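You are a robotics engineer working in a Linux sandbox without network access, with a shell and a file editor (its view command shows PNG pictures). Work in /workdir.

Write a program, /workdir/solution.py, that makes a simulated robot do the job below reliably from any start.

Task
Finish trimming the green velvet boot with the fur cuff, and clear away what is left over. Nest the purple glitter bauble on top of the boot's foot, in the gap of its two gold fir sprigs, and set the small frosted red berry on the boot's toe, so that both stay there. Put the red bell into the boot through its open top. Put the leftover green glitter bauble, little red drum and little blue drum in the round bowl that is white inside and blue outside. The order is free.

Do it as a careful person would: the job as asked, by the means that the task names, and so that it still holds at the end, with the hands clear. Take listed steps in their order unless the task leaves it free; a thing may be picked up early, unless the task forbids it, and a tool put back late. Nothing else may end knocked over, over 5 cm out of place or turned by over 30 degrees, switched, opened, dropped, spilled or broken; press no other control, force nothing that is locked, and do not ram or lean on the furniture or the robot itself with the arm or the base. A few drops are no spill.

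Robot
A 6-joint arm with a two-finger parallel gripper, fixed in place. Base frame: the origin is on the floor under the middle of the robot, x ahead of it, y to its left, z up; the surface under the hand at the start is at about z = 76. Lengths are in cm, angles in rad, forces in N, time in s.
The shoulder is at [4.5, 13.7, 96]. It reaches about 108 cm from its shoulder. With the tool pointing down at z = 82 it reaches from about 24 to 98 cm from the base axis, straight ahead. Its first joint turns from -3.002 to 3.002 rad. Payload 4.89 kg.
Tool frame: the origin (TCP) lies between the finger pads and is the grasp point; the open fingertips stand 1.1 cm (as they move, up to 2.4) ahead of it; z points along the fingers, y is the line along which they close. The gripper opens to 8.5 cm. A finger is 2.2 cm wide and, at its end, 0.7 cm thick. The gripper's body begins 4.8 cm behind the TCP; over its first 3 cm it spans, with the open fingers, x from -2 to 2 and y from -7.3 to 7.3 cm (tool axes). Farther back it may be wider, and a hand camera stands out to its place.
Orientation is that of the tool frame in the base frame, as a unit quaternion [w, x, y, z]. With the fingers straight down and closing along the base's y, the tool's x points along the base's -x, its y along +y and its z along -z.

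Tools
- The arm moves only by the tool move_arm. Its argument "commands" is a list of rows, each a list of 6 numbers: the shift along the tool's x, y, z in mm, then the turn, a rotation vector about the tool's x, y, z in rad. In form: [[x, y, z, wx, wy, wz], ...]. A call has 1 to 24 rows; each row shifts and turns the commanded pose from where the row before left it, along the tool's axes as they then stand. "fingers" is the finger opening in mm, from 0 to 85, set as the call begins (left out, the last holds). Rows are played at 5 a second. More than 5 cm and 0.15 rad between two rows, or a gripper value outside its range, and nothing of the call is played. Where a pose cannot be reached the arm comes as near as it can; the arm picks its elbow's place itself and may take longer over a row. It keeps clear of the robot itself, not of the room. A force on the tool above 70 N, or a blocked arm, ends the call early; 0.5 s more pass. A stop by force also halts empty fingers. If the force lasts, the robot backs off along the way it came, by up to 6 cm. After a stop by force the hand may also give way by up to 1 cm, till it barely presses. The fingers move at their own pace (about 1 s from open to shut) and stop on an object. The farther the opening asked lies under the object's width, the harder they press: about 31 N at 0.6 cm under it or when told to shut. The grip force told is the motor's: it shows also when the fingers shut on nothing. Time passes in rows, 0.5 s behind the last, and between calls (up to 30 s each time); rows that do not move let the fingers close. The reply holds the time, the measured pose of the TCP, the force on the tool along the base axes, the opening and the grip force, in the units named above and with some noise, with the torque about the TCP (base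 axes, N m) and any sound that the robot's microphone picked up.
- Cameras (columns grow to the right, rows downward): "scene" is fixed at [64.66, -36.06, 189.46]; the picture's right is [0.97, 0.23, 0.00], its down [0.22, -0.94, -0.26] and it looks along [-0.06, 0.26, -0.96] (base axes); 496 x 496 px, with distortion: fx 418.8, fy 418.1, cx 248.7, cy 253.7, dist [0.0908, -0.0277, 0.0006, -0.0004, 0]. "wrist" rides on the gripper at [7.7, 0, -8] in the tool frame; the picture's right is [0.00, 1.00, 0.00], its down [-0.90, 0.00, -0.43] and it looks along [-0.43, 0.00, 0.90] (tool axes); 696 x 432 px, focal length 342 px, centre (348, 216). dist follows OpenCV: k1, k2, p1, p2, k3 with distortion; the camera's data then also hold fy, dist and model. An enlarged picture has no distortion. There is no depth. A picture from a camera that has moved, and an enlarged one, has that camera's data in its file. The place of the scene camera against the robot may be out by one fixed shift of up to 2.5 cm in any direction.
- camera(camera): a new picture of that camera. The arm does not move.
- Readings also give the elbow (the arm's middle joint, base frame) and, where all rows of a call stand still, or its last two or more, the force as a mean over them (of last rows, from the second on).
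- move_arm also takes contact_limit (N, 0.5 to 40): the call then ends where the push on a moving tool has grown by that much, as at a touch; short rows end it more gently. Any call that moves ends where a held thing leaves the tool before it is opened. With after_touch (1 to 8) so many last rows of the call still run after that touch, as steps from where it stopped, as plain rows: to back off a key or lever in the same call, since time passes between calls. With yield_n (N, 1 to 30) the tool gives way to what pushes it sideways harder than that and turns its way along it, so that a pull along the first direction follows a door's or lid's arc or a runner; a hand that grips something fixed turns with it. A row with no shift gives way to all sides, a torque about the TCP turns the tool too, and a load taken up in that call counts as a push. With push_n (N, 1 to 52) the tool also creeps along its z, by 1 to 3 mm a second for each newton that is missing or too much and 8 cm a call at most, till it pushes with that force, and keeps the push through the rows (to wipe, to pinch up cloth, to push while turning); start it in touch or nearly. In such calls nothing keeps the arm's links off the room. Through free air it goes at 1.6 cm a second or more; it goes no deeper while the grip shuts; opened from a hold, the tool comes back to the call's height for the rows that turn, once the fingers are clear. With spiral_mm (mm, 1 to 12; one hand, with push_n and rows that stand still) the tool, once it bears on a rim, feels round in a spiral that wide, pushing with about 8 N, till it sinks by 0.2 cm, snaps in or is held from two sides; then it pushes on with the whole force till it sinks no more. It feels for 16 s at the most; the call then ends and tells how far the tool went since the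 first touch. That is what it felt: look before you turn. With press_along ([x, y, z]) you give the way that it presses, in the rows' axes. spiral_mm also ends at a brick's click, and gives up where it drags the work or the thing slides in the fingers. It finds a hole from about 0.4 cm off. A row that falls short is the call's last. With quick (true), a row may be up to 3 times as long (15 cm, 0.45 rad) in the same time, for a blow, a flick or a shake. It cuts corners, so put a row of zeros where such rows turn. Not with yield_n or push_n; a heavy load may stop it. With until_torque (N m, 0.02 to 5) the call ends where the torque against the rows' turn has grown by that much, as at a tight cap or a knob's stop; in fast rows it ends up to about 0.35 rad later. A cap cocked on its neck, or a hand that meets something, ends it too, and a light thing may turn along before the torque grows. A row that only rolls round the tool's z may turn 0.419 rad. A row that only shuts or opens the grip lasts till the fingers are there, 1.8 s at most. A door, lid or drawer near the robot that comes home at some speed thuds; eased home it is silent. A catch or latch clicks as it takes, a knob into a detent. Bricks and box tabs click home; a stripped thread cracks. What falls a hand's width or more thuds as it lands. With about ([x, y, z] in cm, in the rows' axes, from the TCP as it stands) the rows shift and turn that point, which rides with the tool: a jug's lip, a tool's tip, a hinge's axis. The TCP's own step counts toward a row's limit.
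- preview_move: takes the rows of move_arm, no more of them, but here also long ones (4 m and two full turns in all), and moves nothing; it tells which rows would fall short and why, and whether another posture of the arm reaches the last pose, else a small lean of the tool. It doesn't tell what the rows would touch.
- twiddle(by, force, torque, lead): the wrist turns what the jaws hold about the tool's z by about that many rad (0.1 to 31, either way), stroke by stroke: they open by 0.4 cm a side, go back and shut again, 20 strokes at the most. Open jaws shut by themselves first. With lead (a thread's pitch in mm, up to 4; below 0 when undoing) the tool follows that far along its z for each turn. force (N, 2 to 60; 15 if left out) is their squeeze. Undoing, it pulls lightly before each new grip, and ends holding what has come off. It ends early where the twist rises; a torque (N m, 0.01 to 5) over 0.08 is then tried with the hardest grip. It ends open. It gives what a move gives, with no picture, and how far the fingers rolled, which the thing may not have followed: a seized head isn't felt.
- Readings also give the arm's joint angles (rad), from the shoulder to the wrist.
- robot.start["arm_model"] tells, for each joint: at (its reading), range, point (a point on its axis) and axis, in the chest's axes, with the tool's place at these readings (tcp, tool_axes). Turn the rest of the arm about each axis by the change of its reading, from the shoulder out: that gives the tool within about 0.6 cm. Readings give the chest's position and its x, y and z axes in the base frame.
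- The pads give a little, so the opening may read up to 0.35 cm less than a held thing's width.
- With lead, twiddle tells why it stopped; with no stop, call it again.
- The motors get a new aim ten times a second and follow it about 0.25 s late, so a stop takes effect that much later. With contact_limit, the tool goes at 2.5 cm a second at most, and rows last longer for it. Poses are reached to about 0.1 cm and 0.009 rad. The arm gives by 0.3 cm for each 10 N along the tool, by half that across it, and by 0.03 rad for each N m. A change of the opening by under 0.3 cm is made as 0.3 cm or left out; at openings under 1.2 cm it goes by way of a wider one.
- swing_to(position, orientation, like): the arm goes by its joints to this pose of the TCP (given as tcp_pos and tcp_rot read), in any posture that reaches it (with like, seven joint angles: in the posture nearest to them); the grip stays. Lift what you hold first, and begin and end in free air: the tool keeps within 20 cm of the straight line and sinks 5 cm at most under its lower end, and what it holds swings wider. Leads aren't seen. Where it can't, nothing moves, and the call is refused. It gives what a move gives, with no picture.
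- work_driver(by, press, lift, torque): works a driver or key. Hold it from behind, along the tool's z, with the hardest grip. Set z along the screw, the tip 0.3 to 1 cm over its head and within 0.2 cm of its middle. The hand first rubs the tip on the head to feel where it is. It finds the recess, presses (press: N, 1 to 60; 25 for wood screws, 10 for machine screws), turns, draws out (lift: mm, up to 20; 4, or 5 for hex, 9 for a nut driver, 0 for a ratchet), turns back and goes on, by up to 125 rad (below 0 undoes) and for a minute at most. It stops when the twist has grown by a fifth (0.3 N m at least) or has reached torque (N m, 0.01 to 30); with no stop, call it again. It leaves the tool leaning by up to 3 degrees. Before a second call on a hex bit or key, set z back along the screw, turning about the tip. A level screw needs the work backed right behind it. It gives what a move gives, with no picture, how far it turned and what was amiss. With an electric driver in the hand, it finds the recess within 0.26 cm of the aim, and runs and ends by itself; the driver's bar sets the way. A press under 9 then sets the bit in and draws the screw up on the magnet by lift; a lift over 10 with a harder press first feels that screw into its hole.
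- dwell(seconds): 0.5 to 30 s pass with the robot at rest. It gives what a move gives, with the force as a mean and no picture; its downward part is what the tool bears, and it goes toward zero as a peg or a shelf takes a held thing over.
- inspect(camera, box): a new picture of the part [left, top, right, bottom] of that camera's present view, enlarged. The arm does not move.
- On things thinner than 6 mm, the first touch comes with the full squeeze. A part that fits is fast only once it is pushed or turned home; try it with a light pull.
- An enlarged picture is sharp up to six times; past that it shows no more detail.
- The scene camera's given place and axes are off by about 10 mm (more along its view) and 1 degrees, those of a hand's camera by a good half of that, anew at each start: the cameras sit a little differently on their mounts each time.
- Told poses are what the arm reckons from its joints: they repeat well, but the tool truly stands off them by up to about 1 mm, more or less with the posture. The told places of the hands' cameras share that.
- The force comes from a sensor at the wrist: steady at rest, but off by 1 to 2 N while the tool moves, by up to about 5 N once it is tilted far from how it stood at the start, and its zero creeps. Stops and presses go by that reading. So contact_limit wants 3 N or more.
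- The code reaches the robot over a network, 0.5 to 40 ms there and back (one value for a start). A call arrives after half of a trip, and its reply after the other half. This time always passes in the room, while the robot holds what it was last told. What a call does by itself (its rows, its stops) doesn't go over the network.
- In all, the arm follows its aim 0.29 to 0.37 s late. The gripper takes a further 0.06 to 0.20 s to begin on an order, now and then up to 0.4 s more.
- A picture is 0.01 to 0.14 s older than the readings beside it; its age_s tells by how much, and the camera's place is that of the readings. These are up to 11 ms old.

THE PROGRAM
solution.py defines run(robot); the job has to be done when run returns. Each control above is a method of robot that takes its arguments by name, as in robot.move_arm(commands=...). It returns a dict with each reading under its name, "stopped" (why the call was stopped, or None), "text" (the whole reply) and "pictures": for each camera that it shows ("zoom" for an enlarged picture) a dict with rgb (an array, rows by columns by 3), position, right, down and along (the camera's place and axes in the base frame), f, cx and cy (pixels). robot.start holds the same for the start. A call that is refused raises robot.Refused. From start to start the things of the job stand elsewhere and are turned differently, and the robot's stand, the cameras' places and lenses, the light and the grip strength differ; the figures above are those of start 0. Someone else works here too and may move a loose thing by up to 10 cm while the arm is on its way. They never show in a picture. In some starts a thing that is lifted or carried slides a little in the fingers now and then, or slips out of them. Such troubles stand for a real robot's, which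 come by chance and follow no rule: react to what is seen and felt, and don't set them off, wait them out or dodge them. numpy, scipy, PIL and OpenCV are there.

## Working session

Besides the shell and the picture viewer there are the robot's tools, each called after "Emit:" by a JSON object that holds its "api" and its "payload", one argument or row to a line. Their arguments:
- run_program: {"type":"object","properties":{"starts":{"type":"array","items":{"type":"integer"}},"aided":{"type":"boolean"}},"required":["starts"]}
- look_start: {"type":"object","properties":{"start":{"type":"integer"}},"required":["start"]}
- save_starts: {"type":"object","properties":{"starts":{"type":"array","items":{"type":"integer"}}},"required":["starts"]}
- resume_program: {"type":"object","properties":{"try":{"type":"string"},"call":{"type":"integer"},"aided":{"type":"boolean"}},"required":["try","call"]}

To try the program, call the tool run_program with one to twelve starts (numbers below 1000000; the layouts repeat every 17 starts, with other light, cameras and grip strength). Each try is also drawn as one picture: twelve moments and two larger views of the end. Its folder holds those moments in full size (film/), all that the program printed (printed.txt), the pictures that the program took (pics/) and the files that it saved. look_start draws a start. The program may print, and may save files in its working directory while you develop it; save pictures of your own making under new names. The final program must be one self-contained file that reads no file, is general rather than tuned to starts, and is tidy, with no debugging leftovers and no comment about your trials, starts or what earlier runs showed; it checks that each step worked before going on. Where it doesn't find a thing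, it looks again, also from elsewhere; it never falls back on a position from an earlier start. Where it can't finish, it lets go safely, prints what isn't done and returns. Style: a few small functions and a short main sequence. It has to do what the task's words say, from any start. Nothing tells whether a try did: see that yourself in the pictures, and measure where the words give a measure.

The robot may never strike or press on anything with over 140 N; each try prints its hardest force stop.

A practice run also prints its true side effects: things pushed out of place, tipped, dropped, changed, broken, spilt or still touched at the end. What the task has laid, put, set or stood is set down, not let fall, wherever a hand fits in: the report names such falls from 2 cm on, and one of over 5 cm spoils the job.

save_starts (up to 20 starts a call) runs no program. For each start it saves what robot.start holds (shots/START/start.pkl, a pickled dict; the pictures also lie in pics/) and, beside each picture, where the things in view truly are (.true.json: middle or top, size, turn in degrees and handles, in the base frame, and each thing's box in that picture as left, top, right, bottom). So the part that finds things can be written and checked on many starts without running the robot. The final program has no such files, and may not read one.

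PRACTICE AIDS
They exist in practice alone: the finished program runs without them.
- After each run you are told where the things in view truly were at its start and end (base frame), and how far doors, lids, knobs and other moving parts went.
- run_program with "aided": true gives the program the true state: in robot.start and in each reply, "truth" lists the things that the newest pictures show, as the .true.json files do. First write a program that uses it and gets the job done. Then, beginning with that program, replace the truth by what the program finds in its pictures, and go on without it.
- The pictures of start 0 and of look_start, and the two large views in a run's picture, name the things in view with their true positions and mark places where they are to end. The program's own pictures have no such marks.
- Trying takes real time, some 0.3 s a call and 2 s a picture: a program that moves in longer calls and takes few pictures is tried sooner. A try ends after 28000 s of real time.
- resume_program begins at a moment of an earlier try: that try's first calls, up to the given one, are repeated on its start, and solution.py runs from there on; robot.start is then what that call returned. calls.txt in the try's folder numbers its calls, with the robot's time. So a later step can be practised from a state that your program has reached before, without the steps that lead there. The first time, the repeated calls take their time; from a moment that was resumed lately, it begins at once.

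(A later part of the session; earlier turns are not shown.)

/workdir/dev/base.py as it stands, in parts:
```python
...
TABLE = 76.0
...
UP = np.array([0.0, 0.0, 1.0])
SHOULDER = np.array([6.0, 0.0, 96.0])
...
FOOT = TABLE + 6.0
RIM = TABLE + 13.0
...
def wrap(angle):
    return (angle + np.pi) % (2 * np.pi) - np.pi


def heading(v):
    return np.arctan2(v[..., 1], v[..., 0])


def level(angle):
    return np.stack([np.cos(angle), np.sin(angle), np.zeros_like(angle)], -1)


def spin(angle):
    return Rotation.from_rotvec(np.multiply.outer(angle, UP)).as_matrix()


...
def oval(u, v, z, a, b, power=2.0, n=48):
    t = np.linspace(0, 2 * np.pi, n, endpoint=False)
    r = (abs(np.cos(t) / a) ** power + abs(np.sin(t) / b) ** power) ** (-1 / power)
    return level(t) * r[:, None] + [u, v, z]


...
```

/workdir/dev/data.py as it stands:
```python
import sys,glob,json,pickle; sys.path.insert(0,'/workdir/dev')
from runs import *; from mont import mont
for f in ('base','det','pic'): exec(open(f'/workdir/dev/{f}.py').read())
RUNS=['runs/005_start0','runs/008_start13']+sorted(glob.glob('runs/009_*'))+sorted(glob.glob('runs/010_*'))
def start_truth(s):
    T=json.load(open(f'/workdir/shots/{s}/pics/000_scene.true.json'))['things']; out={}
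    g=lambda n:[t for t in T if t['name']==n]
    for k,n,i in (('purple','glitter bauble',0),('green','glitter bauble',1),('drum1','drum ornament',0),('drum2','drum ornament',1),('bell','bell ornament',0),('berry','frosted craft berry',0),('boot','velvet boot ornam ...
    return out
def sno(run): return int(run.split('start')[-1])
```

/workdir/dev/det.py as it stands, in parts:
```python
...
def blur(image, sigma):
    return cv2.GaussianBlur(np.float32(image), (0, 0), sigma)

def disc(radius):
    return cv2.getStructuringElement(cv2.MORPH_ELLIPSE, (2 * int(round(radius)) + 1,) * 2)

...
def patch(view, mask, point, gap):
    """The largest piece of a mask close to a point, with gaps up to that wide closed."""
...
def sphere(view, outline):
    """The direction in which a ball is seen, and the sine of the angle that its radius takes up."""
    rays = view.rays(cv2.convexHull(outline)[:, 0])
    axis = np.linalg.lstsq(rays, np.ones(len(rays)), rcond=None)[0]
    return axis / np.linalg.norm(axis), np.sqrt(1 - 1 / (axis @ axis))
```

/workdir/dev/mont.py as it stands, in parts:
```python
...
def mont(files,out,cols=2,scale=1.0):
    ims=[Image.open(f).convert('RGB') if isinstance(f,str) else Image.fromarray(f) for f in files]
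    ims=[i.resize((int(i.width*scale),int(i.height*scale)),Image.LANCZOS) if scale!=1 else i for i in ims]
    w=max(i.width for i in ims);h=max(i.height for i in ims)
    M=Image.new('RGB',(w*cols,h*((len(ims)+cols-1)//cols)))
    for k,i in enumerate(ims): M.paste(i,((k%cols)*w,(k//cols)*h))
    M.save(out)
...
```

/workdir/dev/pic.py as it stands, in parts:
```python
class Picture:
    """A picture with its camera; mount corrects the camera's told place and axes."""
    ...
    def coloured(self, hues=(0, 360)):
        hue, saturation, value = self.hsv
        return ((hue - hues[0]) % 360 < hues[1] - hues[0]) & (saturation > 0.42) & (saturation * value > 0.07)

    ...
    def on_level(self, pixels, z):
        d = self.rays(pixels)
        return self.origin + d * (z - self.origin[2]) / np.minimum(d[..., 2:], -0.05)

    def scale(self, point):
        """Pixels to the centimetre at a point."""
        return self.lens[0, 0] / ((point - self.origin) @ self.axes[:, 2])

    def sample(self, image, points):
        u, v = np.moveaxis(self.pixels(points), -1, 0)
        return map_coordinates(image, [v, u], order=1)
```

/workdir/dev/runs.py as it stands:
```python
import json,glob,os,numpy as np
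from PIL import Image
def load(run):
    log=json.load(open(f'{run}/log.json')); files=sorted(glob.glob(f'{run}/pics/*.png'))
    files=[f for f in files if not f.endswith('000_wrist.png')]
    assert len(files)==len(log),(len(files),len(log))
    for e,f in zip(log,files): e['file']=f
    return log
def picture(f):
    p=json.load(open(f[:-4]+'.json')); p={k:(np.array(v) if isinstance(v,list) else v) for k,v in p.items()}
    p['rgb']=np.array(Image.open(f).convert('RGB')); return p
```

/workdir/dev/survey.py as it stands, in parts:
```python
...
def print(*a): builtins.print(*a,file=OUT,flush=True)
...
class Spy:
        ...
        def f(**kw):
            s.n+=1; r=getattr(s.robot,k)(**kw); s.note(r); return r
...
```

View /workdir/view/t.png

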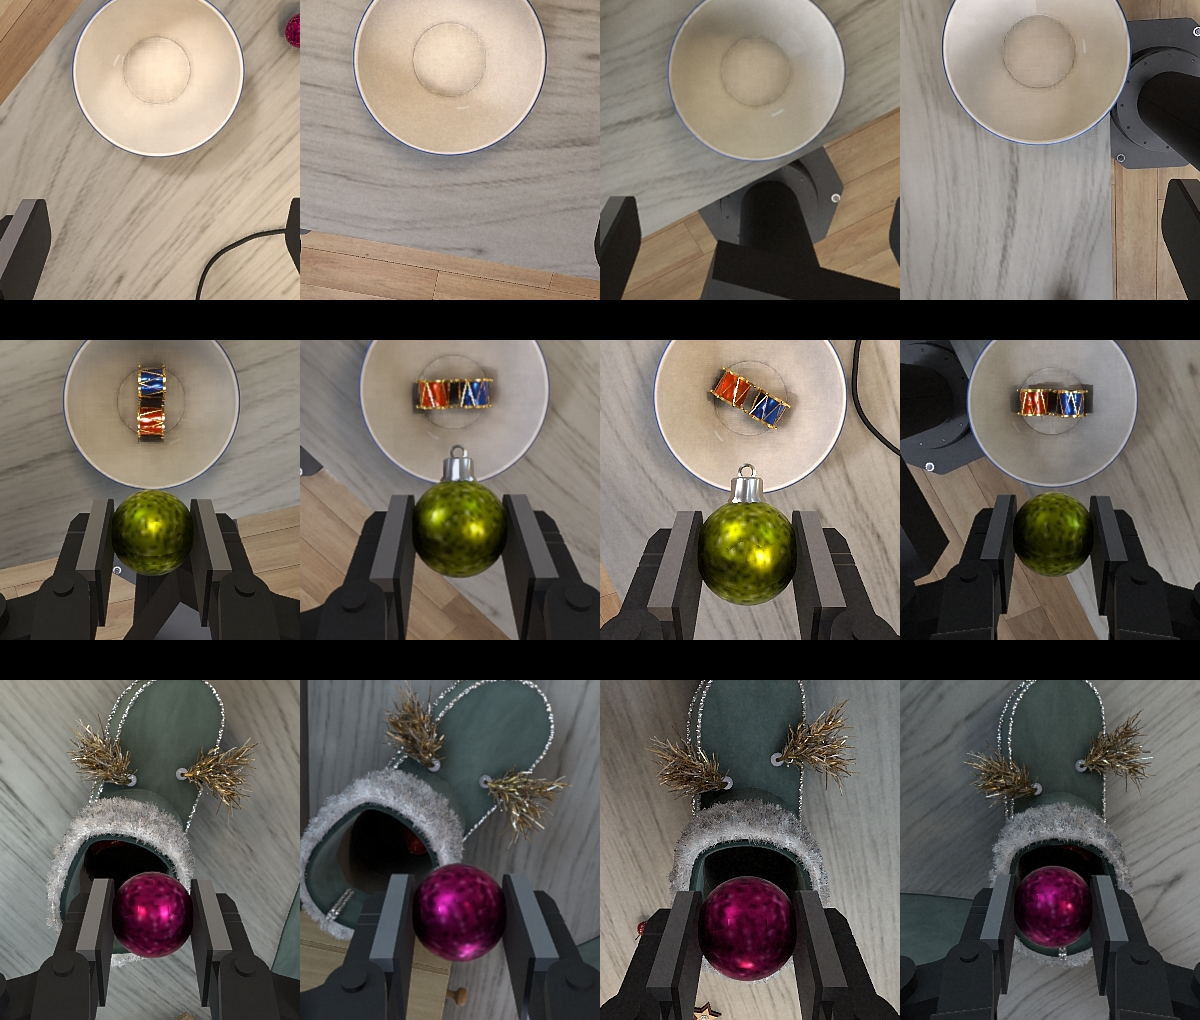

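```bash
cd /workdir && cat > dev/big.py <<'E'
CORD = [(0, -4.02), (2, -4.03), (6, -3.97), (7, -3.92), (8, -3.75), (9, -3.15), (9.5, -2.5), (9.95, -1.5), (10.12, -0.4),
        (9.75, 0.8), (9, 1.8), (8, 2.5), (7, 2.9), (6, 3.2), (5, 3.33), (4, 3.35)]
OPENING = [(-0.2, 0), (-0.3, 1), (-0.65, 2), (-1.4, 2.9), (-3, 3.35), (-5, 3.6), (-7, 3.45), (-8.3, 2.7), (-9.1, 1.6),
           (-9.3, -1), (-8.7, -2.3), (-7.7, -3.5), (-6, -4.05), (-4, -3.9), (-2.2, -3.6), (-1, -2.6), (-0.4, -1.3)]
GLUE = [(1.58, 1.45), (3.27, -2.17)]


def placed(points, pose):
    """Points given in a thing's own frame, in the base frame; pose is (x, y, yaw), or several of them."""
    pose = np.asarray(pose, float)
    moved = np.asarray(points, float) @ np.swapaxes(spin(pose[..., 2]), -1, -2)
    return moved + (pose * [1, 1, 0] if pose.ndim == 1 else pose[:, None] * [1, 1, 0])


def stitched(tiles):
    """One picture from enlarged parts of a camera's view."""
    whole = dict(tiles[0], rgb=np.zeros((1290, 1290, 3), np.uint8))
    for tile in map(Picture, tiles):
        warp = Picture(whole).lens @ np.linalg.inv(tile.lens)
        cv2.warpAffine(tile.rgb, warp[:2], (1290, 1290), whole["rgb"], borderMode=cv2.BORDER_TRANSPARENT)
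    return Picture(whole)


def inset(outline, z, by):
    """Points along an anticlockwise outline, moved inward."""
    points = np.c_[outline, np.full(len(outline), z)]
    return points + by * level(heading(np.gradient(points, axis=0)) + np.pi / 2)


def boot_marks(view, unit, width):
    """Pairs of places on the boot, the first of which shows more of some quality than the second."""
    light = blur(np.log(view.rgb.mean(-1) + 12), width * unit / 2)
    marks = [(light, inset(OPENING, RIM, -min(0.5, 1.5 * width)), inset(OPENING, RIM, 1.5 * width), 0.8)]
    if width > 0.3:
        red, green, _ = np.moveaxis(blur(np.log(view.rgb + 12.0), width * unit / 2), -1, 0)
        foot = inset(CORD, FOOT, 1.5)
        return marks + [(red - green, [(2.6, 4.2, FOOT + 1.5), (4.3, -4.3, FOOT + 1.5)], foot[[4, 10]], 0.3),
                        (green - red, foot[2:14], inset(OPENING, RIM, -0.5)[2:14], 0.15)]
    dots = np.concatenate([oval(u, v, FOOT + 0.15, 0.3, 0.3, n=6) for u, v in GLUE])
    around = np.concatenate([oval(u, v, FOOT + 0.15, 0.4 + 1.5 * width, 0.4 + 1.5 * width, n=6) for u, v in GLUE])
    return marks + [(light, inset(CORD, FOOT + 0.15, 0), inset(CORD, FOOT + 0.15, 0.2 + 1.5 * width), 0.6),
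                    (light, dots, around, 0.6)]


def bowl_marks(view, unit, width):
    red, _, blue = np.moveaxis(np.log(view.rgb + 12.0), -1, 0)
    blueness = blur(cv2.dilate(blue - red, disc(width * unit / 2)), width * unit / 2)
    edge = oval(0, 0, BRIM, 6.5, 6.5, n=24)
    return [(blueness, edge, oval(0, 0, BRIM, 6.3 - 2 * width, 6.3 - 2 * width, n=24), 0.2),
            (blueness, edge, oval(0, 0, BRIM, 6.7 + 2 * width, 6.7 + 2 * width, n=24), 0.2)]

BRIM=TABLE+5.5
def grid(*axes):
    return np.stack(np.meshgrid(*axes), -1).reshape(-1, len(axes))


def locate(view, name, middle, span, widths):
    """The pose of boot or bowl within span of a place, and how well it fits, from 0 to 1."""
    marks, turns = (boot_marks, 1) if name == "boot" else (bowl_marks, 0)
    unit = view.scale(np.array([*middle[:2], FOOT]))
    steps = np.arange(-span, span, 1.5 * widths[0])
    poses = grid(steps + middle[0], steps + middle[1], np.arange(1 + 23 * turns) * np.pi / 12)
    for width in widths:
        pairs = marks(view, unit, width)
        fit = np.concatenate([np.mean([np.tanh((view.sample(image, placed(more, part)) - view.sample(image, placed(less, part))) / full).mean(1)
                     for image, more, less, full in pairs], 0) for part in np.array_split(poses, len(poses) // 9000 + 1)])
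        best = poses[fit.argmax()]
        steps = np.arange(-6, 7) * width / 4
        poses = best + grid(steps, steps, np.unique(turns * steps / 4))
    return best, fit.max()
E
sed -i "s#for f in ('base','det','pic')#for f in ('base','det','pic','big')#" dev/data.py
sed -i 's/return map_coordinates(image, \[v, u\], order=1)/return map_coordinates(image, [v, u], order=1, mode="nearest")/' dev/pic.py
cat > dev/t_big.py <<'E'
from data import *
import time
np.set_printoptions(suppress=True,precision=2,linewidth=170)
M=pickle.load(open('dev/mounts.pkl','rb'))
rng=np.random.default_rng(0)
for r in RUNS:
    L=load(r); tr=start_truth(sno(r)%17); out=[]
    S=stitched([picture(e['file']) for e in L if e['label']=='tile'])
    for k in('boot','bowl'):
        true=np.array([*tr[k]['centre'][:2],np.radians(tr[k]['yaw'])*(k=='boot')])
        err=lambda p: np.r_[p[:2]-true[:2],np.degrees(wrap(p[2]-true[2]))]
        t=time.time(); p,f=locate(S,k,S.on_level((645,645),TABLE),70,(1,0.5) if k=='boot' else (.5,.25)); out+=[k,err(p),round(f,2),round(time.time()-t,1)]
        e=[e for e in L if e['label']==k][0]; v=Picture(picture(e['file']),M[r][1])
        t=time.time(); p,f=locate(v,k,true+rng.normal(0,3,3),16,(1,.5,.25,.12,.1) if k=='boot' else (.5,.25,.12,.1)); out+=[err(p),round(f,2),round(time.time()-t,1)]
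    print(sno(r),*out)
E
python dev/t_big.py
```

```text
0 boot [-0.85  0.86  3.42] 0.83 2.2 [ 0.03  0.07 -0.16] 0.74 0.2 bowl [-0.   -0.79  0.  ] 0.78 0.5 [-0.09  0.14  0.  ] 0.84 0.1
13 boot [-1.15  1.61  4.  ] 0.82 2.0 [ 0.01  0.09 -0.01] 0.61 0.2 bowl [-0.05  1.01  0.  ] 0.67 0.5 [0.02 0.04 0.  ] 0.78 0.0
1 boot [-2.57  1.08  1.58] 0.77 2.0 [0.05 0.06 0.69] 0.73 0.3 bowl [-1.54  0.28  0.  ] 0.57 0.5 [-0.01  0.05  0.  ] 0.8 0.1
2 boot [ 1.16 -0.86  3.  ] 0.81 2.1 [ 0.11 -0.03 -0.12] 0.72 0.2 bowl [ 0.09 -1.21  0.  ] 0.62 0.5 [0.07 0.07 0.  ] 0.74 0.0
3 boot [-0.82 -0.07  1.  ] 0.88 2.2 [ 0.09 -0.06 -0.32] 0.72 0.2 bowl [-0.79  0.4   0.  ] 0.74 0.5 [0.08 0.03 0.  ] 0.87 0.1
5 boot [-0.2   1.82  4.42] 0.86 2.0 [ 0.   -0.19 -0.49] 0.76 0.2 bowl [0.85 2.6  0.  ] 0.46 0.5 [-0.03 -0.04  0.  ] 0.86 0.1
6 boot [-27.43  63.19  88.58] 0.68 2.3 [ 0.01 -0.11 -0.06] 0.74 0.2 bowl [-2.83 -0.66  0.  ] 0.69 0.4 [-0.08  0.01  0.  ] 0.58 0.1
7 boot [-46.46   8.05 153.16] 0.75 2.3 [ 0.07  0.06 -0.42] 0.7 0.3 bowl [ 0.61 -0.52  0.  ] 0.41 0.5 [0.09 0.09 0.  ] 0.68 0.1
8 boot [-98.77 -51.33 165.16] 0.71 2.0 [ 0.03 -0.05  0.59] 0.73 0.2 bowl [1.91 0.05 0.  ] 0.56 0.5 [ 0.03 -0.11  0.  ] 0.68 0.0
9 boot [-77.77 -30.38  30.  ] 0.68 1.9 [ 0.07 -0.03  0.  ] 0.68 0.2 bowl [2.81 0.22 0.  ] 0.74 0.4 [-0.13 -0.05  0.  ] 0.61 0.0
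17 boot [ 1.49 -0.71  3.42] 0.84 2.0 [0.1  0.05 0.27] 0.76 0.2 bowl [ 2.59 -0.36  0.  ] 0.55 0.4 [0.01 0.02 0.  ] 0.92 0.0
21 boot [-69.24 -47.82 120.42] 0.7 2.2 [-0.15 -0.07  0.42] 0.78 0.2 bowl [-39.02  25.68   0.  ] 0.44 0.7 [-0.14  0.06  0.  ] 0.69 0.1
27 boot [-1.78  1.42  1.16] 0.85 2.7 [0.14 0.08 0.27] 0.76 0.4 bowl [-1.91  2.04  0.  ] 0.77 0.8 [0.04 0.08 0.  ] 0.61 0.0
28 boot [ -99.43  -36.82 -131.42] 0.7 2.0 [ 0.08 -0.05  0.47] 0.71 0.2 bowl [ 1.8  -2.22  0.  ] 0.65 0.5 [-0.09 -0.01  0.  ] 0.81 0.1
29 boot [-93.68  37.1  -72.  ] 0.71 2.1 [-0.15  0.08  0.31] 0.78 0.2 bowl [-1.05  1.98  0.  ] 0.77 0.4 [-0.05  0.02  0.  ] 0.65 0.0
31 boot [ 1.21 -0.94  1.58] 0.85 1.7 [-0.02  0.04 -0.21] 0.7 0.2 bowl [ 3.46 -1.47  0.  ] 0.34 0.4 [-0.02  0.09  0.  ] 0.61 0.0
32 boot [-0.33 -2.13  1.42] 0.85 1.9 [0.01 0.03 0.06] 0.75 0.2 bowl [-0.58 -2.53  0.  ] 0.65 0.4 [ 0.05 -0.05  0.  ] 0.72 0.0
33 boot [1.09 1.55 1.  ] 0.8 2.1 [0.04 0.03 0.1 ] 0.74 0.2 bowl [1.89 4.25 0.  ] 0.51 0.4 [-0.06  0.05  0.  ] 0.61 0.0
35 boot [-89.95  24.6  -69.84] 0.71 1.8 [-0.03  0.03  0.69] 0.72 0.5 bowl [-0.8  0.8  0. ] 0.56 0.9 [0.02 0.05 0.  ] 0.64 0.1
36 boot [-0.49  0.93  3.  ] 0.8 2.3 [ 0.02 -0.09  0.31] 0.71 0.2 bowl [0.18 1.83 0.  ] 0.61 0.4 [-0.01 -0.    0.  ] 0.64 0.0
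37 boot [ 1.19 -0.34  4.58] 0.86 2.0 [ 0.02 -0.06  0.53] 0.75 0.2 bowl [1.96 0.38 0.  ] 0.72 0.5 [-0.06 -0.06  0.  ] 0.67 0.1
39 boot [-87.11 -29.86  11.58] 0.7 2.3 [-0.02 -0.04 -0.06] 0.78 0.2 bowl [2.07 1.79 0.  ] 0.45 0.4 [0.   0.03 0.  ] 0.9 0.0
```

```bash
cd /workdir && python - <<'E'
s=open('dev/big.py').read()
i=s.index('def locate')
s=s[:i]+'''def locate(view, name, middle, span, widths, avoid=()):
    """The pose of boot or bowl within span of a place, and how well it fits, from 0 to 1."""
    marks, turns = (boot_marks, 1) if name == "boot" else (bowl_marks, 0)
    unit = view.scale(np.array([*middle[:2], FOOT]))
    steps = np.arange(-span, span, 1.5 * widths[0])
    poses = grid(steps + middle[0], steps + middle[1], np.arange(1 + 23 * turns) * np.pi / 12)
    poses = poses[abs(np.hypot(*(poses - SHOULDER)[:, :2].T) - 62) < 47]
    poses = poses[view.shows(poses * [1, 1, 0] + FOOT * UP)]
    for a in avoid: poses=poses[np.hypot(*(poses-a)[:,:2].T)>12]
    for width in widths:
        pairs, fit = marks(view, unit, width), []
        for part in np.array_split(poses, len(poses) // 9000 + 1):
            cues = [np.tanh((view.sample(image, placed(more, part)) - view.sample(image, placed(less, part))) / full)
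                    for image, more, less, full in pairs]
            cues = [cue.mean(1) - 0.5 * cue.std(1) for cue in cues]
            fit.extend((np.mean(cues, 0) + np.min(cues, 0)) / 2)
        best = poses[np.argmax(fit)]
        steps = np.arange(-6, 7) * width / 4
        poses = best + grid(steps, steps, np.unique(turns * steps / 4))
    return best, max(fit)
'''
open('dev/big.py','w').write(s)
s=open('dev/pic.py').read()
s+='''
    def shows(self, points):
        pixels = self.pixels(points)
        return ((pixels > 0) & (pixels < self.rgb.shape[1::-1])).all(-1)
'''
open('dev/pic.py','w').write(s)
s=open('dev/t_big.py').read()
s=s.replace("out+=[k,err(p),round(f,2),round(time.time()-t,1)]","p2,f2=locate(S,k,S.on_level((645,645),TABLE),70,(1,0.5) if k=='boot' else (.5,.25),[true]); out+=[k,err(p)[:2].round(),round(f,2),round(f2,2),p2[:2].round()]")
s=s.replace("out+=[err(p),round(f,2),round(time.time()-t,1)]","out+=[err(p),round(f,2),round(locate(v,k,true,30,(1,.5,.25,.12,.1) if k=='boot' else (.5,.25,.12,.1),[true])[1],2)]")
open('dev/t_big.py','w').write(s)
E
python dev/t_big.py
```

```text
0 boot [-1.  1.] 0.79 0.35 [34. 43.] [0.03 0.07 0.3 ] 0.62 -0.02 bowl [ 0. -1.] 0.67 0.2 [-8.  7.] [-0.09  0.14  0.  ] 0.77 0.02
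13 boot [-1.  1.] 0.75 0.31 [-24. -10.] [ 0.01  0.09 -0.01] 0.43 0.02 bowl [0. 1.] 0.53 0.14 [-8. 13.] [0.02 0.07 0.  ] 0.69 -0.0
1 boot [-3.  1.] 0.69 0.33 [59. 18.] [0.05 0.09 0.69] 0.54 0.01 bowl [-2.  0.] 0.46 -0.02 [99. 11.] [-0.01  0.09  0.  ] 0.69 -0.01
2 boot [ 1. -1.] 0.77 0.34 [23.  7.] [ 0.08  0.   -0.12] 0.57 0.01 bowl [ 0. -1.] 0.44 -0.0 [ 78. -41.] [0.04 0.1  0.  ] 0.65 -0.01
3 boot [-1.  0.] 0.84 0.41 [ 25. -20.] [ 0.06 -0.06  0.14] 0.56 -0.02 bowl [-1.  0.] 0.57 0.0 [ 23. -22.] [0.08 0.03 0.  ] 0.82 -0.0
5 boot [-0.  2.] 0.81 0.48 [24.  7.] [ 0.   -0.22 -0.49] 0.63 0.01 bowl [1. 3.] 0.2 -0.0 [ 20. -44.] [-0.03 -0.04  0.  ] 0.8 -0.03
6 boot [-3. -2.] 0.58 0.4 [12. 24.] [ 0.01 -0.08  0.37] 0.61 -0.0 bowl [-3. -1.] 0.53 -0.05 [ 73. -36.] [-0.11  0.04  0.  ] 0.41 0.0
7 boot [-0.  0.] 0.78 0.49 [  6. -54.] [ 0.04  0.06 -0.45] 0.49 0.0 bowl [ 1. -1.] 0.2 -0.0 [-10. -76.] [0.09 0.09 0.  ] 0.54 -0.03
8 boot [ 2. -1.] 0.75 0.39 [ -6. -13.] [ 0.03 -0.02  0.59] 0.58 -0.02 bowl [2. 0.] 0.38 0.01 [-14.  36.] [ 0.03 -0.11  0.  ] 0.58 -0.0
9 boot [ 3. -1.] 0.71 0.35 [27.  1.] [ 0.04 -0.03  0.  ] 0.56 -0.01 bowl [3. 0.] 0.66 -0.02 [105.  -6.] [-0.19 -0.05  0.  ] 0.52 -0.01
17 boot [ 1. -1.] 0.79 0.34 [26. 29.] [0.1  0.05 0.3 ] 0.65 -0.01 bowl [ 3. -0.] 0.34 -0.01 [ 78. -40.] [0.01 0.02 0.  ] 0.89 -0.01
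21 boot [-85. -39.] 0.45 0.45 [  1. -34.] [-0.15 -0.07  0.42] 0.65 -0.01 bowl [ 0. -2.] 0.26 0.01 [ 26. -54.] [-0.17  0.06  0.  ] 0.61 -0.01
27 boot [-2.  1.] 0.81 0.33 [11. 20.] [0.14 0.05 0.27] 0.63 0.0 bowl [-2.  2.] 0.65 0.05 [93. -6.] [0.04 0.11 0.  ] 0.49 -0.0
28 boot [ 0. -2.] 0.67 0.42 [ -6. -17.] [ 0.08 -0.02  0.47] 0.55 0.01 bowl [ 2. -2.] 0.5 0.05 [71. 71.] [-0.12 -0.01  0.  ] 0.73 -0.02
29 boot [-1.  1.] 0.69 0.42 [  1. -22.] [-0.12  0.08  0.31] 0.66 0.0 bowl [-1.  2.] 0.62 0.04 [ 96. -10.] [-0.05  0.05  0.  ] 0.52 0.0
31 boot [ 1. -1.] 0.81 0.3 [ 98. -15.] [ 0.01  0.01 -0.21] 0.51 -0.02 bowl [ 4. -1.] -0.01 -0.02 [ -3. -61.] [-0.02  0.12  0.  ] 0.39 -0.01
32 boot [-0. -2.] 0.82 0.33 [ -9. -13.] [0.02 0.03 0.06] 0.6 0.0 bowl [-1. -3.] 0.44 0.03 [-16.  -3.] [ 0.02 -0.05  0.  ] 0.61 -0.0
33 boot [1. 2.] 0.71 0.38 [ 6. 22.] [0.04 0.03 0.1 ] 0.61 -0.01 bowl [2. 4.] 0.28 0.14 [31.  4.] [-0.06  0.08  0.  ] 0.41 -0.02
35 boot [-2.  1.] 0.72 0.4 [ -6. -12.] [-0.    0.03  0.69] 0.55 0.01 bowl [-1.  1.] 0.39 -0.06 [  29. -100.] [0.02 0.09 0.  ] 0.56 -0.0
36 boot [-0.  1.] 0.76 0.4 [56. 54.] [ 0.02 -0.09 -0.15] 0.54 0.0 bowl [0. 2.] 0.47 0.01 [27. 48.] [-0.04 -0.    0.  ] 0.53 -0.01
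37 boot [ 1. -0.] 0.83 0.34 [89. 27.] [ 0.02 -0.06  0.1 ] 0.62 -0.02 bowl [2. 0.] 0.56 -0.04 [ 78. -40.] [-0.06 -0.06  0.  ] 0.53 -0.0
39 boot [-87. -30.] 0.42 0.42 [ -8. -17.] [-0.05 -0.01 -0.06] 0.64 0.01 bowl [2. 2.] 0.22 0.03 [27.  4.] [0.   0.03 0.  ] 0.87 -0.01
```

```bash
cd /workdir && python - <<'E'
import sys; sys.path.insert(0,'dev')
from data import *
ims=[]
for s in (21,39,31):
    L=load(f'runs/010_start{s}'); ims.append(stitched([picture(e['file']) for e in L if e['label']=='tile']).rgb)
mont(ims,'view/t.png',3,0.45)
E
```

```text
(no output)
```

View /workdir/view/t.png

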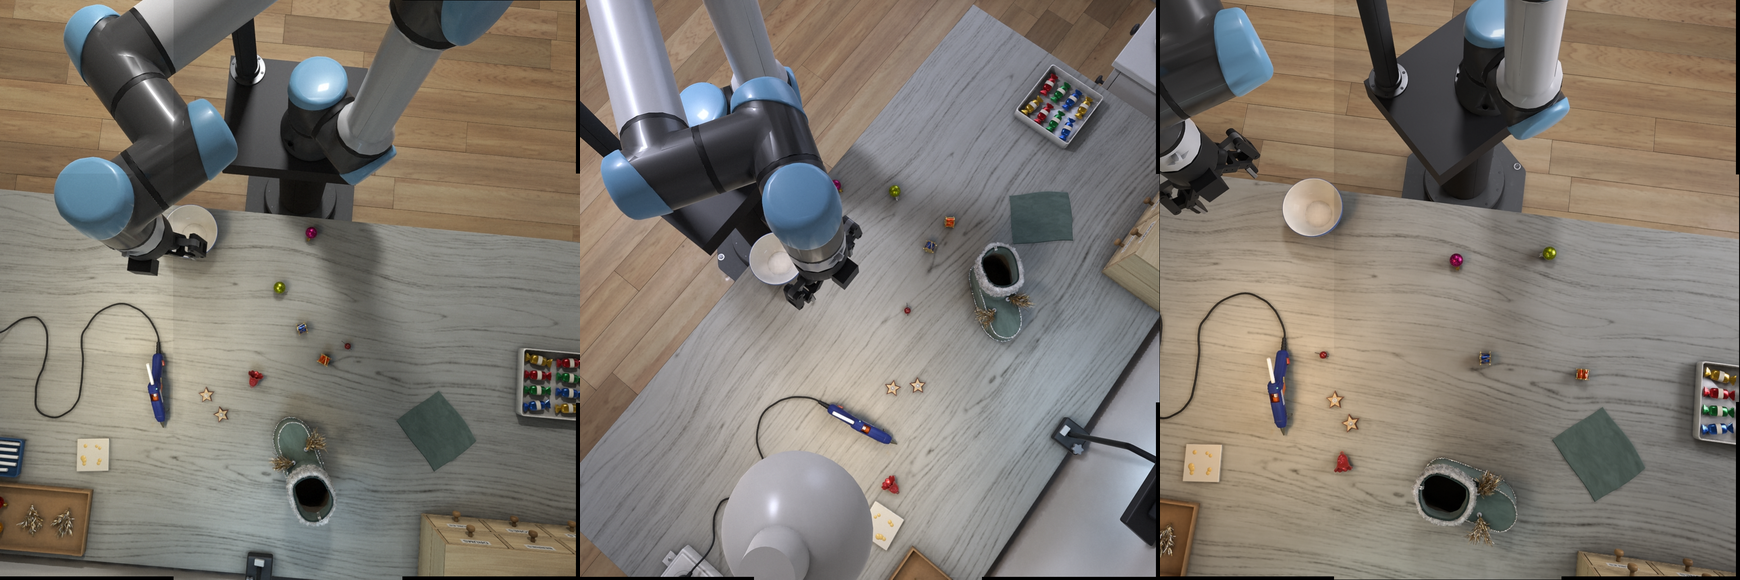

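```bash
cd /workdir && python - <<'E'
s=open('dev/big.py').read()
i=s.index('def locate')
s=s[:i]+'''def agreement(view, marks, poses):
    """How well a thing's marks show at each of the poses, up to 1."""
    fits = []
    for part in np.array_split(poses, len(poses) // 9000 + 1):
        cues = [np.tanh((view.sample(image, placed(more, part)) - view.sample(image, placed(less, part))) / full)
                for image, more, less, full in marks]
        cues = [cue.mean(1) - 0.5 * cue.std(1) for cue in cues]
        fits.extend((np.mean(cues, 0) + np.min(cues, 0)) / 2)
    return np.array(fits)


def locate(view, name, middle, span, finest):
    """Poses that the boot or the bowl may have within span of a place, as (doubt, pose)."""
    marks, turns, coarsest = (boot_marks, 1, 0.8) if name == "boot" else (bowl_marks, 0, 0.4)
    unit = view.scale(np.array([*middle[:2], FOOT]))
    stages = [(width, marks(view, unit, width)) for width in (0.8, 0.4, 0.2, 0.1) if finest <= width <= coarsest]
    steps = np.arange(-span, span, 1.5 * coarsest)
    poses = grid(steps + middle[0], steps + middle[1], np.arange(1 + 23 * turns) * np.pi / 12)
    poses = poses[(abs(apart(poses, SHOULDER) - 65) < 45) & view.shows(poses * [1, 1, 0] + FOOT * UP)]
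    fits, found = agreement(view, stages[0][1], poses), []
    while len(poses) and len(found) < 6:
        best = poses[fits.argmax()]
        poses, fits = poses[apart(poses, best) > 6], fits[apart(poses, best) > 6]
        for width, pairs in stages:
            steps = np.arange(-6, 7) * width / 4
            around = best + grid(steps, steps, np.unique(turns * steps / 4))
            fit = agreement(view, pairs, around)
            best = around[fit.argmax()]
        found.append((1 - fit.max(), best))
    return sorted(found,key=lambda f:f[0])

def apart(a, b):
    """Level distance."""
    return np.linalg.norm(np.subtract(a, b)[..., :2], axis=-1)
'''
s=s.replace("cv2.dilate(blue - red, disc(width * unit / 2))","cv2.dilate(blue - 1.5 * red, disc(width * unit / 2))").replace("6.3 - 2 * width, n=24), 0.2)","6.3 - 2 * width, n=24), 0.3)")
open('dev/big.py','w').write(s)
E
cat > dev/t_big.py <<'E'
from data import *
import time
np.set_printoptions(suppress=True,precision=2,linewidth=170)
M=pickle.load(open('dev/mounts.pkl','rb'))
rng=np.random.default_rng(0)
for r in RUNS:
    L=load(r); tr=start_truth(sno(r)%17); out=[]
    S=stitched([picture(e['file']) for e in L if e['label']=='tile'])
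    for k in('boot','bowl'):
        true=np.array([*tr[k]['centre'][:2],np.radians(tr[k]['yaw'])*(k=='boot')])
        err=lambda p: np.r_[p[:2]-true[:2],np.degrees(wrap(p[2]-true[2]))]
        sec=lambda F: [round(1-f,2) for f,p in F if apart(p,F[0][1])>3][0]
        t=time.time(); F=locate(S,k,S.on_level((645,645),TABLE),80,0.2); out+=[k,err(F[0][1]).round(),round(1-F[0][0],2),sec(F),round(time.time()-t,1)]
        e=[e for e in L if e['label']==k][0]; v=Picture(picture(e['file']),M[r][1])
        t=time.time(); F=locate(v,k,true+rng.normal(0,3,3),16,.1); out+=[err(F[0][1]),round(1-F[0][0],2),sec(F),round(time.time()-t,1)]
    print(sno(r),*out)
E
python dev/t_big.py
```

```text
0 boot [-1.  1.  2.] 0.57 0.07 3.0 [0.03 0.05 0.2 ] 0.64 0.06 0.7 bowl [ 0. -1.  0.] 0.76 0.18 0.7 [-0.01  0.17  0.  ] 0.86 -0.0 0.1
13 boot [-1.  1.  0.] 0.46 0.02 3.2 [0.01 0.09 0.06] 0.43 0.03 0.6 bowl [-0.  1.  0.] 0.71 0.04 0.6 [0.   0.06 0.  ] 0.94 -0.01 0.1
1 boot [-2.  1.  1.] 0.47 0.04 2.9 [0.05 0.09 0.86] 0.54 0.01 0.6 bowl [-2.  0.  0.] 0.71 0.05 0.4 [0.   0.07 0.  ] 0.93 -0.01 0.1
2 boot [ 1. -1.  0.] 0.46 -0.01 3.0 [ 0.08  0.   -0.22] 0.57 0.0 0.6 bowl [ 0. -1.  0.] 0.43 0.06 0.6 [0.05 0.05 0.  ] 0.88 0.02 0.1
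3 boot [-1.  0. -0.] 0.31 0.01 2.5 [ 0.06 -0.07  0.28] 0.56 0.02 0.6 bowl [-1.  0.  0.] 0.76 0.03 0.5 [0.08 0.03 0.  ] 0.95 0.0 0.1
5 boot [-0.  2. -1.] 0.29 0.04 3.2 [-0.   -0.2  -0.59] 0.64 0.01 0.5 bowl [1. 3. 0.] 0.52 0.09 0.6 [ 0.1  -0.03  0.  ] 0.82 -0.01 0.1
6 boot [-3. -1.  0.] 0.47 0.01 2.7 [ 0.01 -0.06  0.37] 0.61 -0.01 0.6 bowl [-3. -1.  0.] 0.75 0.06 0.6 [-0.07 -0.    0.  ] 0.68 -0.0 0.1
7 boot [-1. -0. -1.] 0.31 0.01 2.2 [ 0.04  0.07 -0.42] 0.49 0.04 0.7 bowl [ 1. -1.  0.] 0.63 0.02 0.5 [0.11 0.05 0.  ] 0.83 -0.0 0.1
8 boot [ 2. -1.  1.] 0.6 0.02 3.1 [ 0.05 -0.05  0.48] 0.57 0.04 0.6 bowl [2. 0. 0.] 0.62 0.08 0.6 [ 0.05 -0.09  0.  ] 0.8 -0.01 0.1
9 boot [ 2. -1.  0.] 0.44 0.03 2.2 [ 0.06 -0.01  0.  ] 0.56 -0.0 0.6 bowl [3. 0. 0.] 0.73 0.01 0.4 [-0.11 -0.05  0.  ] 0.74 -0.01 0.1
17 boot [ 1. -1.  1.] 0.43 0.01 2.2 [0.09 0.04 0.2 ] 0.64 0.07 0.7 bowl [ 3. -0.  0.] 0.72 0.02 0.5 [ 0.04 -0.04  0.  ] 0.97 0.0 0.1
21 boot [ 0. -2.  0.] 0.53 0.03 3.5 [-0.12 -0.09  0.06] 0.63 0.01 0.6 bowl [ 0. -2.  0.] 0.15 0.02 0.7 [-0.16  0.08  0.  ] 0.84 -0.01 0.1
27 boot [-1.  2. -0.] 0.33 0.05 2.4 [0.16 0.05 0.45] 0.64 0.01 0.6 bowl [-2.  2.  0.] 0.8 -0.02 0.6 [0.06 0.09 0.  ] 0.7 -0.01 0.1
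28 boot [-0. -2.  1.] 0.47 0.01 2.7 [0.1  0.01 0.72] 0.55 0.02 0.7 bowl [ 2. -2.  0.] 0.62 0.08 0.6 [-0.1  -0.01  0.  ] 0.93 0.0 0.1
29 boot [-1.  1. -1.] 0.42 0.01 2.3 [-0.13  0.07  0.14] 0.66 0.03 0.6 bowl [-1.  2.  0.] 0.63 0.03 0.4 [-0.07  0.04  0.  ] 0.79 -0.01 0.1
31 boot [ 2. -1. -1.] 0.28 0.02 2.6 [ 0.01  0.02 -0.57] 0.51 0.03 0.6 bowl [ 4. -1.  0.] 0.53 0.16 0.4 [-0.03  0.1   0.  ] 0.73 0.0 0.1
32 boot [-0. -2. -1.] 0.35 0.06 3.1 [ 0.03  0.04 -0.37] 0.6 0.02 0.6 bowl [-1. -3.  0.] 0.55 0.12 0.6 [ 0.05 -0.04  0.  ] 0.84 -0.0 0.1
33 boot [ 1.  2. -2.] 0.39 0.06 3.6 [0.06 0.03 0.28] 0.61 0.01 0.6 bowl [2. 4. 0.] 0.56 0.11 0.6 [-0.04  0.04  0.  ] 0.73 -0.01 0.1
35 boot [-2.  1.  2.] 0.54 0.03 2.6 [-0.    0.03  0.51] 0.56 -0.0 0.6 bowl [-1.  1.  0.] 0.42 0.04 0.6 [0.03 0.05 0.  ] 0.75 -0.01 0.1
36 boot [-1.  1. -1.] 0.44 0.13 2.6 [ 0.01 -0.08  0.14] 0.54 0.01 0.6 bowl [0. 2. 0.] 0.72 0.13 0.5 [ 0.   -0.02  0.  ] 0.75 0.06 0.1
37 boot [ 2. -0.  2.] 0.42 0.01 2.3 [ 0.04 -0.07  0.28] 0.63 0.02 0.6 bowl [2. 0. 0.] 0.76 0.0 0.6 [-0.06 -0.08  0.  ] 0.8 -0.0 0.1
39 boot [0. 1. 1.] 0.45 0.05 2.9 [-0.04 -0.05  0.12] 0.65 0.04 0.6 bowl [2. 2. 0.] 0.1 0.0 0.6 [ 0.04 -0.    0.  ] 0.97 -0.02 0.1
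```

```bash
cd /workdir && cat > dev/small.py <<'E'
def silhouette(view, profile, centre, axis):
    """The picture of a turned body, given by its radii along its axis."""
    across = np.linalg.svd([axis])[2][1:]
    circle = oval(0, 0, 0, 1, 1, n=20)[:, :2] @ across
    rings = [view.pixels(centre + along * axis + radius * circle) for along, radius in profile]
    drawn = np.zeros(view.rgb.shape[:2], np.uint8)
    for pair in zip(rings, rings[1:]):
        cv2.fillConvexPoly(drawn, cv2.convexHull(np.int32(np.concatenate(pair))), 1)
    return drawn

def centroid(mask):
    m = cv2.moments(mask)
    return np.array([m["m10"], m["m01"]]) / max(m["m00"], 1)
E
sed -i "s#'pic','big')#'pic','big','small')#" dev/data.py
cat > dev/t_shape.py <<'E'
from data import *
np.set_printoptions(suppress=True,precision=2,linewidth=170)
M=pickle.load(open('dev/mounts.pkl','rb'))
for ks in (('bell',),('drum1','drum2')):
    D=[]
    for r in RUNS[::2]:
        L=load(r); tr=start_truth(sno(r)%17)
        for k in ks:
            e=[e for e in L if e['label']=='zoom '+k][0]; v=Picture(picture(e['file']),M[r][2])
            t=min([t for t in e['truth'] if t['name']==tr[k]['name']],key=lambda t:apart(t['centre'],tr[k]['centre']))
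            c=np.array(t['centre']); m=v.coloured(KINDS[k].hues)
            if k!='bell': m=m|v.coloured(GOLD)
            o=patch(v,m,c,0.2); m=cv2.drawContours(np.zeros(m.shape,np.uint8),[o],0,1,-1)
            D.append((v,m,c,np.radians(t['yaw'])))
    def build(x):
        if ks[0]=='bell': return [(x[3],x[4]),(x[5],x[6]),(x[7],x[8]),(x[9],x[10]),(x[11],x[12])],x[0],x[1],x[2]
        return [(-x[0],x[1]),(-x[0]+.25,x[1]),(-x[0]+.26,x[2]),(x[0]-.26,x[2]),(x[0]-.25,x[1]),(x[0],x[1])],0,x[3],0
    def cost(x,all=False):
        prof,du,z,pitch=build(x); s=[]
        for v,m,c,yaw in D:
            ax=level(yaw)*np.cos(pitch)+UP*np.sin(pitch); cc=c+du*level(yaw); cc[2]=TABLE+z
            d=silhouette(v,prof,cc,ax); s.append((d&m).sum()/(d|m).sum())
        return np.array(s) if all else -np.mean(s)
    x=np.array([0.7,1.35,-0.4,1.5,0.2,1.0,0.7,0.4,1.1,-1,1.3,-1.9,1.9]) if ks[0]=='bell' else np.array([1.1,1.35,1.2,1.25])
    print(cost(x))
    for step in (0.16,0.08,0.08,0.04,0.04):
        for i in range(len(x)):
            if ks[0]=='bell' and i==0: continue
            c0=cost(x)
            for sg in (1,-1):
                while True:
                    y=x.copy(); y[i]+=sg*step*(0.4 if i==2 and ks[0]=='bell' else 1); c1=cost(y)
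                    if c1<c0: x,c0=y,c1
                    else: break
    print(x,cost(x,True))
E
python dev/t_shape.py
```

```text
-0.7492270961294714
[ 0.7   0.87 -0.42  1.42  0.16  0.6   0.7  -0.24  1.06 -2.16  1.34 -2.18  1.86] [0.94 0.9  0.91 0.9  0.89 0.91 0.83 0.86 0.9  0.92 0.88]
-0.8675081686572526
[1.1  1.43 1.16 0.69] [0.87 0.86 0.88 0.93 0.85 0.85 0.92 0.88 0.91 0.84 0.91 0.92 0.8  0.85 0.89 0.86 0.93 0.86 0.87 0.91 0.85 0.87]
```

```bash
cd /workdir && cat > dev/t_shape2.py <<'E'
from data import *
M=pickle.load(open('dev/mounts.pkl','rb'))
ims=[]
for k in ('bell','drum1','drum2'):
    for r in RUNS[::4]:
        L=load(r); tr=start_truth(sno(r)%17)
        e=[e for e in L if e['label']=='zoom '+k][0]; v=Picture(picture(e['file']),M[r][2])
        t=min([t for t in e['truth'] if t['name']==tr[k]['name']],key=lambda t:apart(t['centre'],tr[k]['centre']))
        c=np.array(t['centre']); m=v.coloured(KINDS[k].hues); yaw=np.radians(t['yaw'])
        if k!='bell': m=m|v.coloured(GOLD)
        o=patch(v,m,c,0.2)
        if k=='bell': prof=[(1.45,.16),(.6,.7),(-.24,1.06),(-1.5,1.25),(-2.1,1.85)]; pitch=-.4; cc=c+.7*level(yaw); cc[2]=TABLE+1.0
        else: prof=[(-1.05,1.25),(1.05,1.25)]; pitch=0; cc=c
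        d=silhouette(v,prof,cc,level(yaw)*np.cos(pitch)+UP*np.sin(pitch))
        im=v.rgb.copy(); cv2.drawContours(im,[o],0,(0,255,0),2); cv2.drawContours(im,cv2.findContours(d,0,1)[0],-1,(255,255,255),2)
        ims.append(im[40:392,172:524]); print(k,t['centre'],t.get('size'),t['tilt'])
mont(ims,'view/t.png',6,0.7)
E
python dev/t_shape2.py | awk 'NR%3==1'
```

```text
bell [101.4, -33.7, 77.7] [4.2, 3.8, 3.5] 1
bell [55.0, -74.4, 77.7] [4.2, 3.8, 3.5] 1
drum1 [65.3, 18.0, 77.3] [2.2, 2.9, 2.5] 0
drum1 [66.8, -30.5, 77.3] [2.2, 2.9, 2.5] 0
drum2 [51.6, 1.5, 77.3] [2.2, 2.9, 2.5] 0
drum2 [38.4, -53.7, 77.3] [2.2, 2.9, 2.5] 0
```

View /workdir/view/t.png

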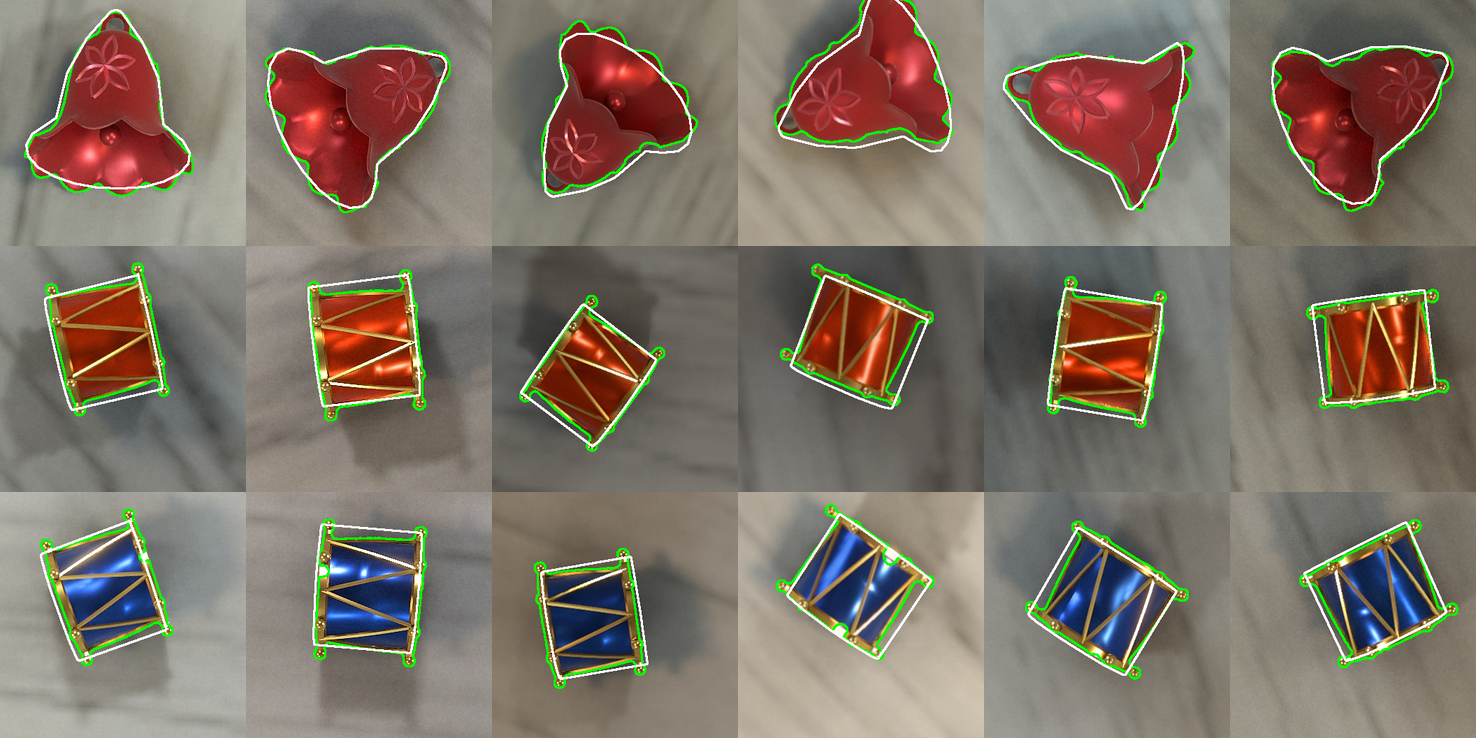

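```bash
cd /workdir && cat >> dev/small.py <<'E'

BELL = ([(1.45, 0.15), (0.6, 0.7), (-0.25, 1.05), (-1.6, 1.25), (-2.1, 1.85)], [(-0.4, 1.1), (np.pi / 2, 2.1)])
DRUM = ([(-1.05, 1.4), (-0.85, 1.4), (-0.8, 1.1), (0.8, 1.1), (0.85, 1.4), (1.05, 1.4)], [(0, 1.25), (np.pi / 2, 1.1)])
SHAPE={'bell':BELL,'drum1':DRUM,'drum2':DRUM}

def ball_pose(view, kind, place):
    """Middle of a bauble or berry, and the level direction in which its cap or stem sticks out."""
    outline = patch(view, view.coloured(kind.hues), place, 0.1)
    direction, _ = sphere(view, outline)
    middle = view.origin + direction * (place[2] - view.origin[2]) / direction[2]
    unit, grey = view.scale(middle), np.log(view.rgb.mean(-1) + 12)
    detail = blur(abs(blur(grey, 0.02 * unit) - blur(grey, 0.06 * unit)), 0.1 * unit)
    ways = level(np.arange(72) * np.pi / 36)
    shown = sum(view.sample(detail, middle + (kind.radius + out) * ways) for out in (0.35, 0.5, 0.65))
    return middle, ways[shown.argmax()]


def turned_pose(view, kind, place, shape):
    """Middle and axis of a bell or drum, by the silhouette that fits best."""
    profile, rests = shape
    outline = patch(view, view.coloured(kind.hues) | view.coloured(GOLD) & (shape is DRUM), place, 0.2)
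    seen, fits = cv2.drawContours(np.zeros(view.rgb.shape[:2], np.uint8), [outline], 0, 1, -1), []
    for pitch, height in rests:
        for yaw in np.arange(0, 2 * np.pi, 0.06 if pitch < 1 else 9):
            axis = np.cos(pitch) * level(yaw) + np.sin(pitch) * UP
            middle = view.on_level(centroid(seen), place[2] - kind.height + height)
            middle += middle - view.on_level(centroid(silhouette(view, profile, middle, axis)), middle[2])
            drawn = silhouette(view, profile, middle, axis)
            fits.append(((drawn & seen).sum() / (drawn | seen).sum(), middle, axis))
    return max(fits, key=lambda fit: fit[0])
E
cat > dev/t_small.py <<'E'
from data import *
import time
np.set_printoptions(suppress=True,precision=2,linewidth=190)
M=pickle.load(open('dev/mounts.pkl','rb'))
for k in KINDS:
    R=[];t0=time.time()
    for r in RUNS:
        L=load(r); tr=start_truth(sno(r)%17)
        e=[e for e in L if e['label']=='zoom '+k][0]; v=Picture(picture(e['file']),M[r][1])
        t=min([t for t in e['truth'] if t['name']==tr[k]['name']],key=lambda t:apart(t['centre'],tr[k]['centre']))
        c=np.array(t['centre']); yaw=np.radians(t['yaw']); c[2]=TABLE+KINDS[k].height
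        if k in SHAPE: q,m,ax=turned_pose(v,KINDS[k],c,SHAPE[k])
        else: q=0; m,ax=ball_pose(v,KINDS[k],c)
        d=wrap(heading(ax)-yaw)
        if k[:4] in('drum','berr'): d=wrap(2*d)/2
        R.append([*((m-c)@spin(yaw))[:2],np.degrees(d),ax[2],q])
    R=np.array(R); print(k,R.mean(0),R.std(0),R[:,4].min(),round((time.time()-t0)/22,2)); print('   ',R[:,2].round())
E
python dev/t_small.py
```

```text
bell [ 0.63 -0.01  0.4  -0.39  0.93] [0.06 0.09 1.13 0.   0.01] 0.9066373895158152 0.17
    [-1.  1.  2.  2.  0. -0.  0. -0.  1.  2. -1. -2. -1.  0.  2. -0.  1.  1.  2.  2.  0. -0.]
berry [-0.36  0.02 -1.59  0.    0.  ] [0.08 0.07 1.56 0.   0.  ] 0.0 0.04
    [-2.  0. -4. -4. -2. -1. -3.  1.  0.  0. -2.  1. -1.  0. -3. -1. -1. -2. -4. -4. -2. -1.]
drum1 [-0.02 -0.02  0.01  0.    0.93] [0.06 0.05 0.62 0.   0.  ] 0.9233727526199403 0.16
    [ 0.  1. -0. -0.  0. -1. -1.  1.  0. -0.  0. -1.  2. -1. -0.  1.  1. -0. -0. -0.  0.  0.]
drum2 [-0.02  0.03 -0.03  0.    0.93] [0.06 0.06 0.51 0.   0.01] 0.8852474725695941 0.17
    [ 0.  1.  0. -0. -1.  0. -0.  0. -1.  0.  0.  0. -0.  0.  0. -0. -1.  1.  0. -0. -1.  0.]
green [-0.31 -0.   -1.59  0.    0.  ] [0.06 0.06 3.46 0.   0.  ] 0.0 0.04
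    [ 2. -6. -1. -7.  1. -3. -7.  5. -4. -7.  2.  0. -1. -1.  0. -2.  3.  1. -1. -7.  1. -3.]
purple [-0.32  0.02  0.32  0.    0.  ] [0.06 0.07 1.82 0.   0.  ] 0.0 0.04
    [-1.  0. -2. -1.  0.  0. -1. -0.  1.  2. -1.  1.  3. -1. -4.  3.  1. -0.  3.  4.  0.  0.]
```

```bash
cd /workdir && cat > dev/t_hand.py <<'E'
from data import *
np.set_printoptions(suppress=True,precision=2,linewidth=190)
M=pickle.load(open('dev/mounts.pkl','rb'))
ims=[]
CAMAX=np.array([[0,1,0],[-0.903,0,-0.429],[-0.429,0,0.903]]).T
for k in ('purple','berry'):
    for r in RUNS[:10]:
        L=load(r); tr=start_truth(sno(r)%17); out=[]
        for lab in('held ','over '):
            e=[e for e in L if e['label']==lab+k]
            if not e: continue
            e=e[0]; d=picture(e['file']); v=Picture(d,M[r][1]); R=Picture(d).axes@CAMAX.T; p=np.array(e['tcp'])
            t=min([t for t in e['truth'] if t['name']==tr[k]['name']],key=lambda t:np.linalg.norm(t['centre']-p))
            c=np.array(t['centre'])-0.33*level(np.radians(t['yaw']))
            o=patch(v,v.coloured(KINDS[k].hues),p+1.5*R[:,2],0.1); dd,s=sphere(v,o); m=v.origin+dd*KINDS[k].radius*.97/s
            out+=[(c-p)@R,(m-p)@R,t['tilt']]
            if lab=='over ':
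                im=v.rgb.copy(); cv2.drawContours(im,[o],0,(0,255,0),1); ims.append(im[150:400,223:473])
        print(k,sno(r),*out)
mont(ims,'view/t.png',7,0.9)
E
python dev/t_hand.py
```

```text
Traceback (most recent call last):
  File "/workdir/dev/t_hand.py", line 13, in <module>
    t=min([t for t in e['truth'] if t['name']==tr[k]['name']],key=lambda t:np.linalg.norm(t['centre']-p))
  File "/workdir/dev/t_hand.py", line 13, in <lambda>
    t=min([t for t in e['truth'] if t['name']==tr[k]['name']],key=lambda t:np.linalg.norm(t['centre']-p))
                                                                                          ~~~~~~~~~~~^~
TypeError: unsupported operand type(s) for -: 'float' and 'NoneType'
```

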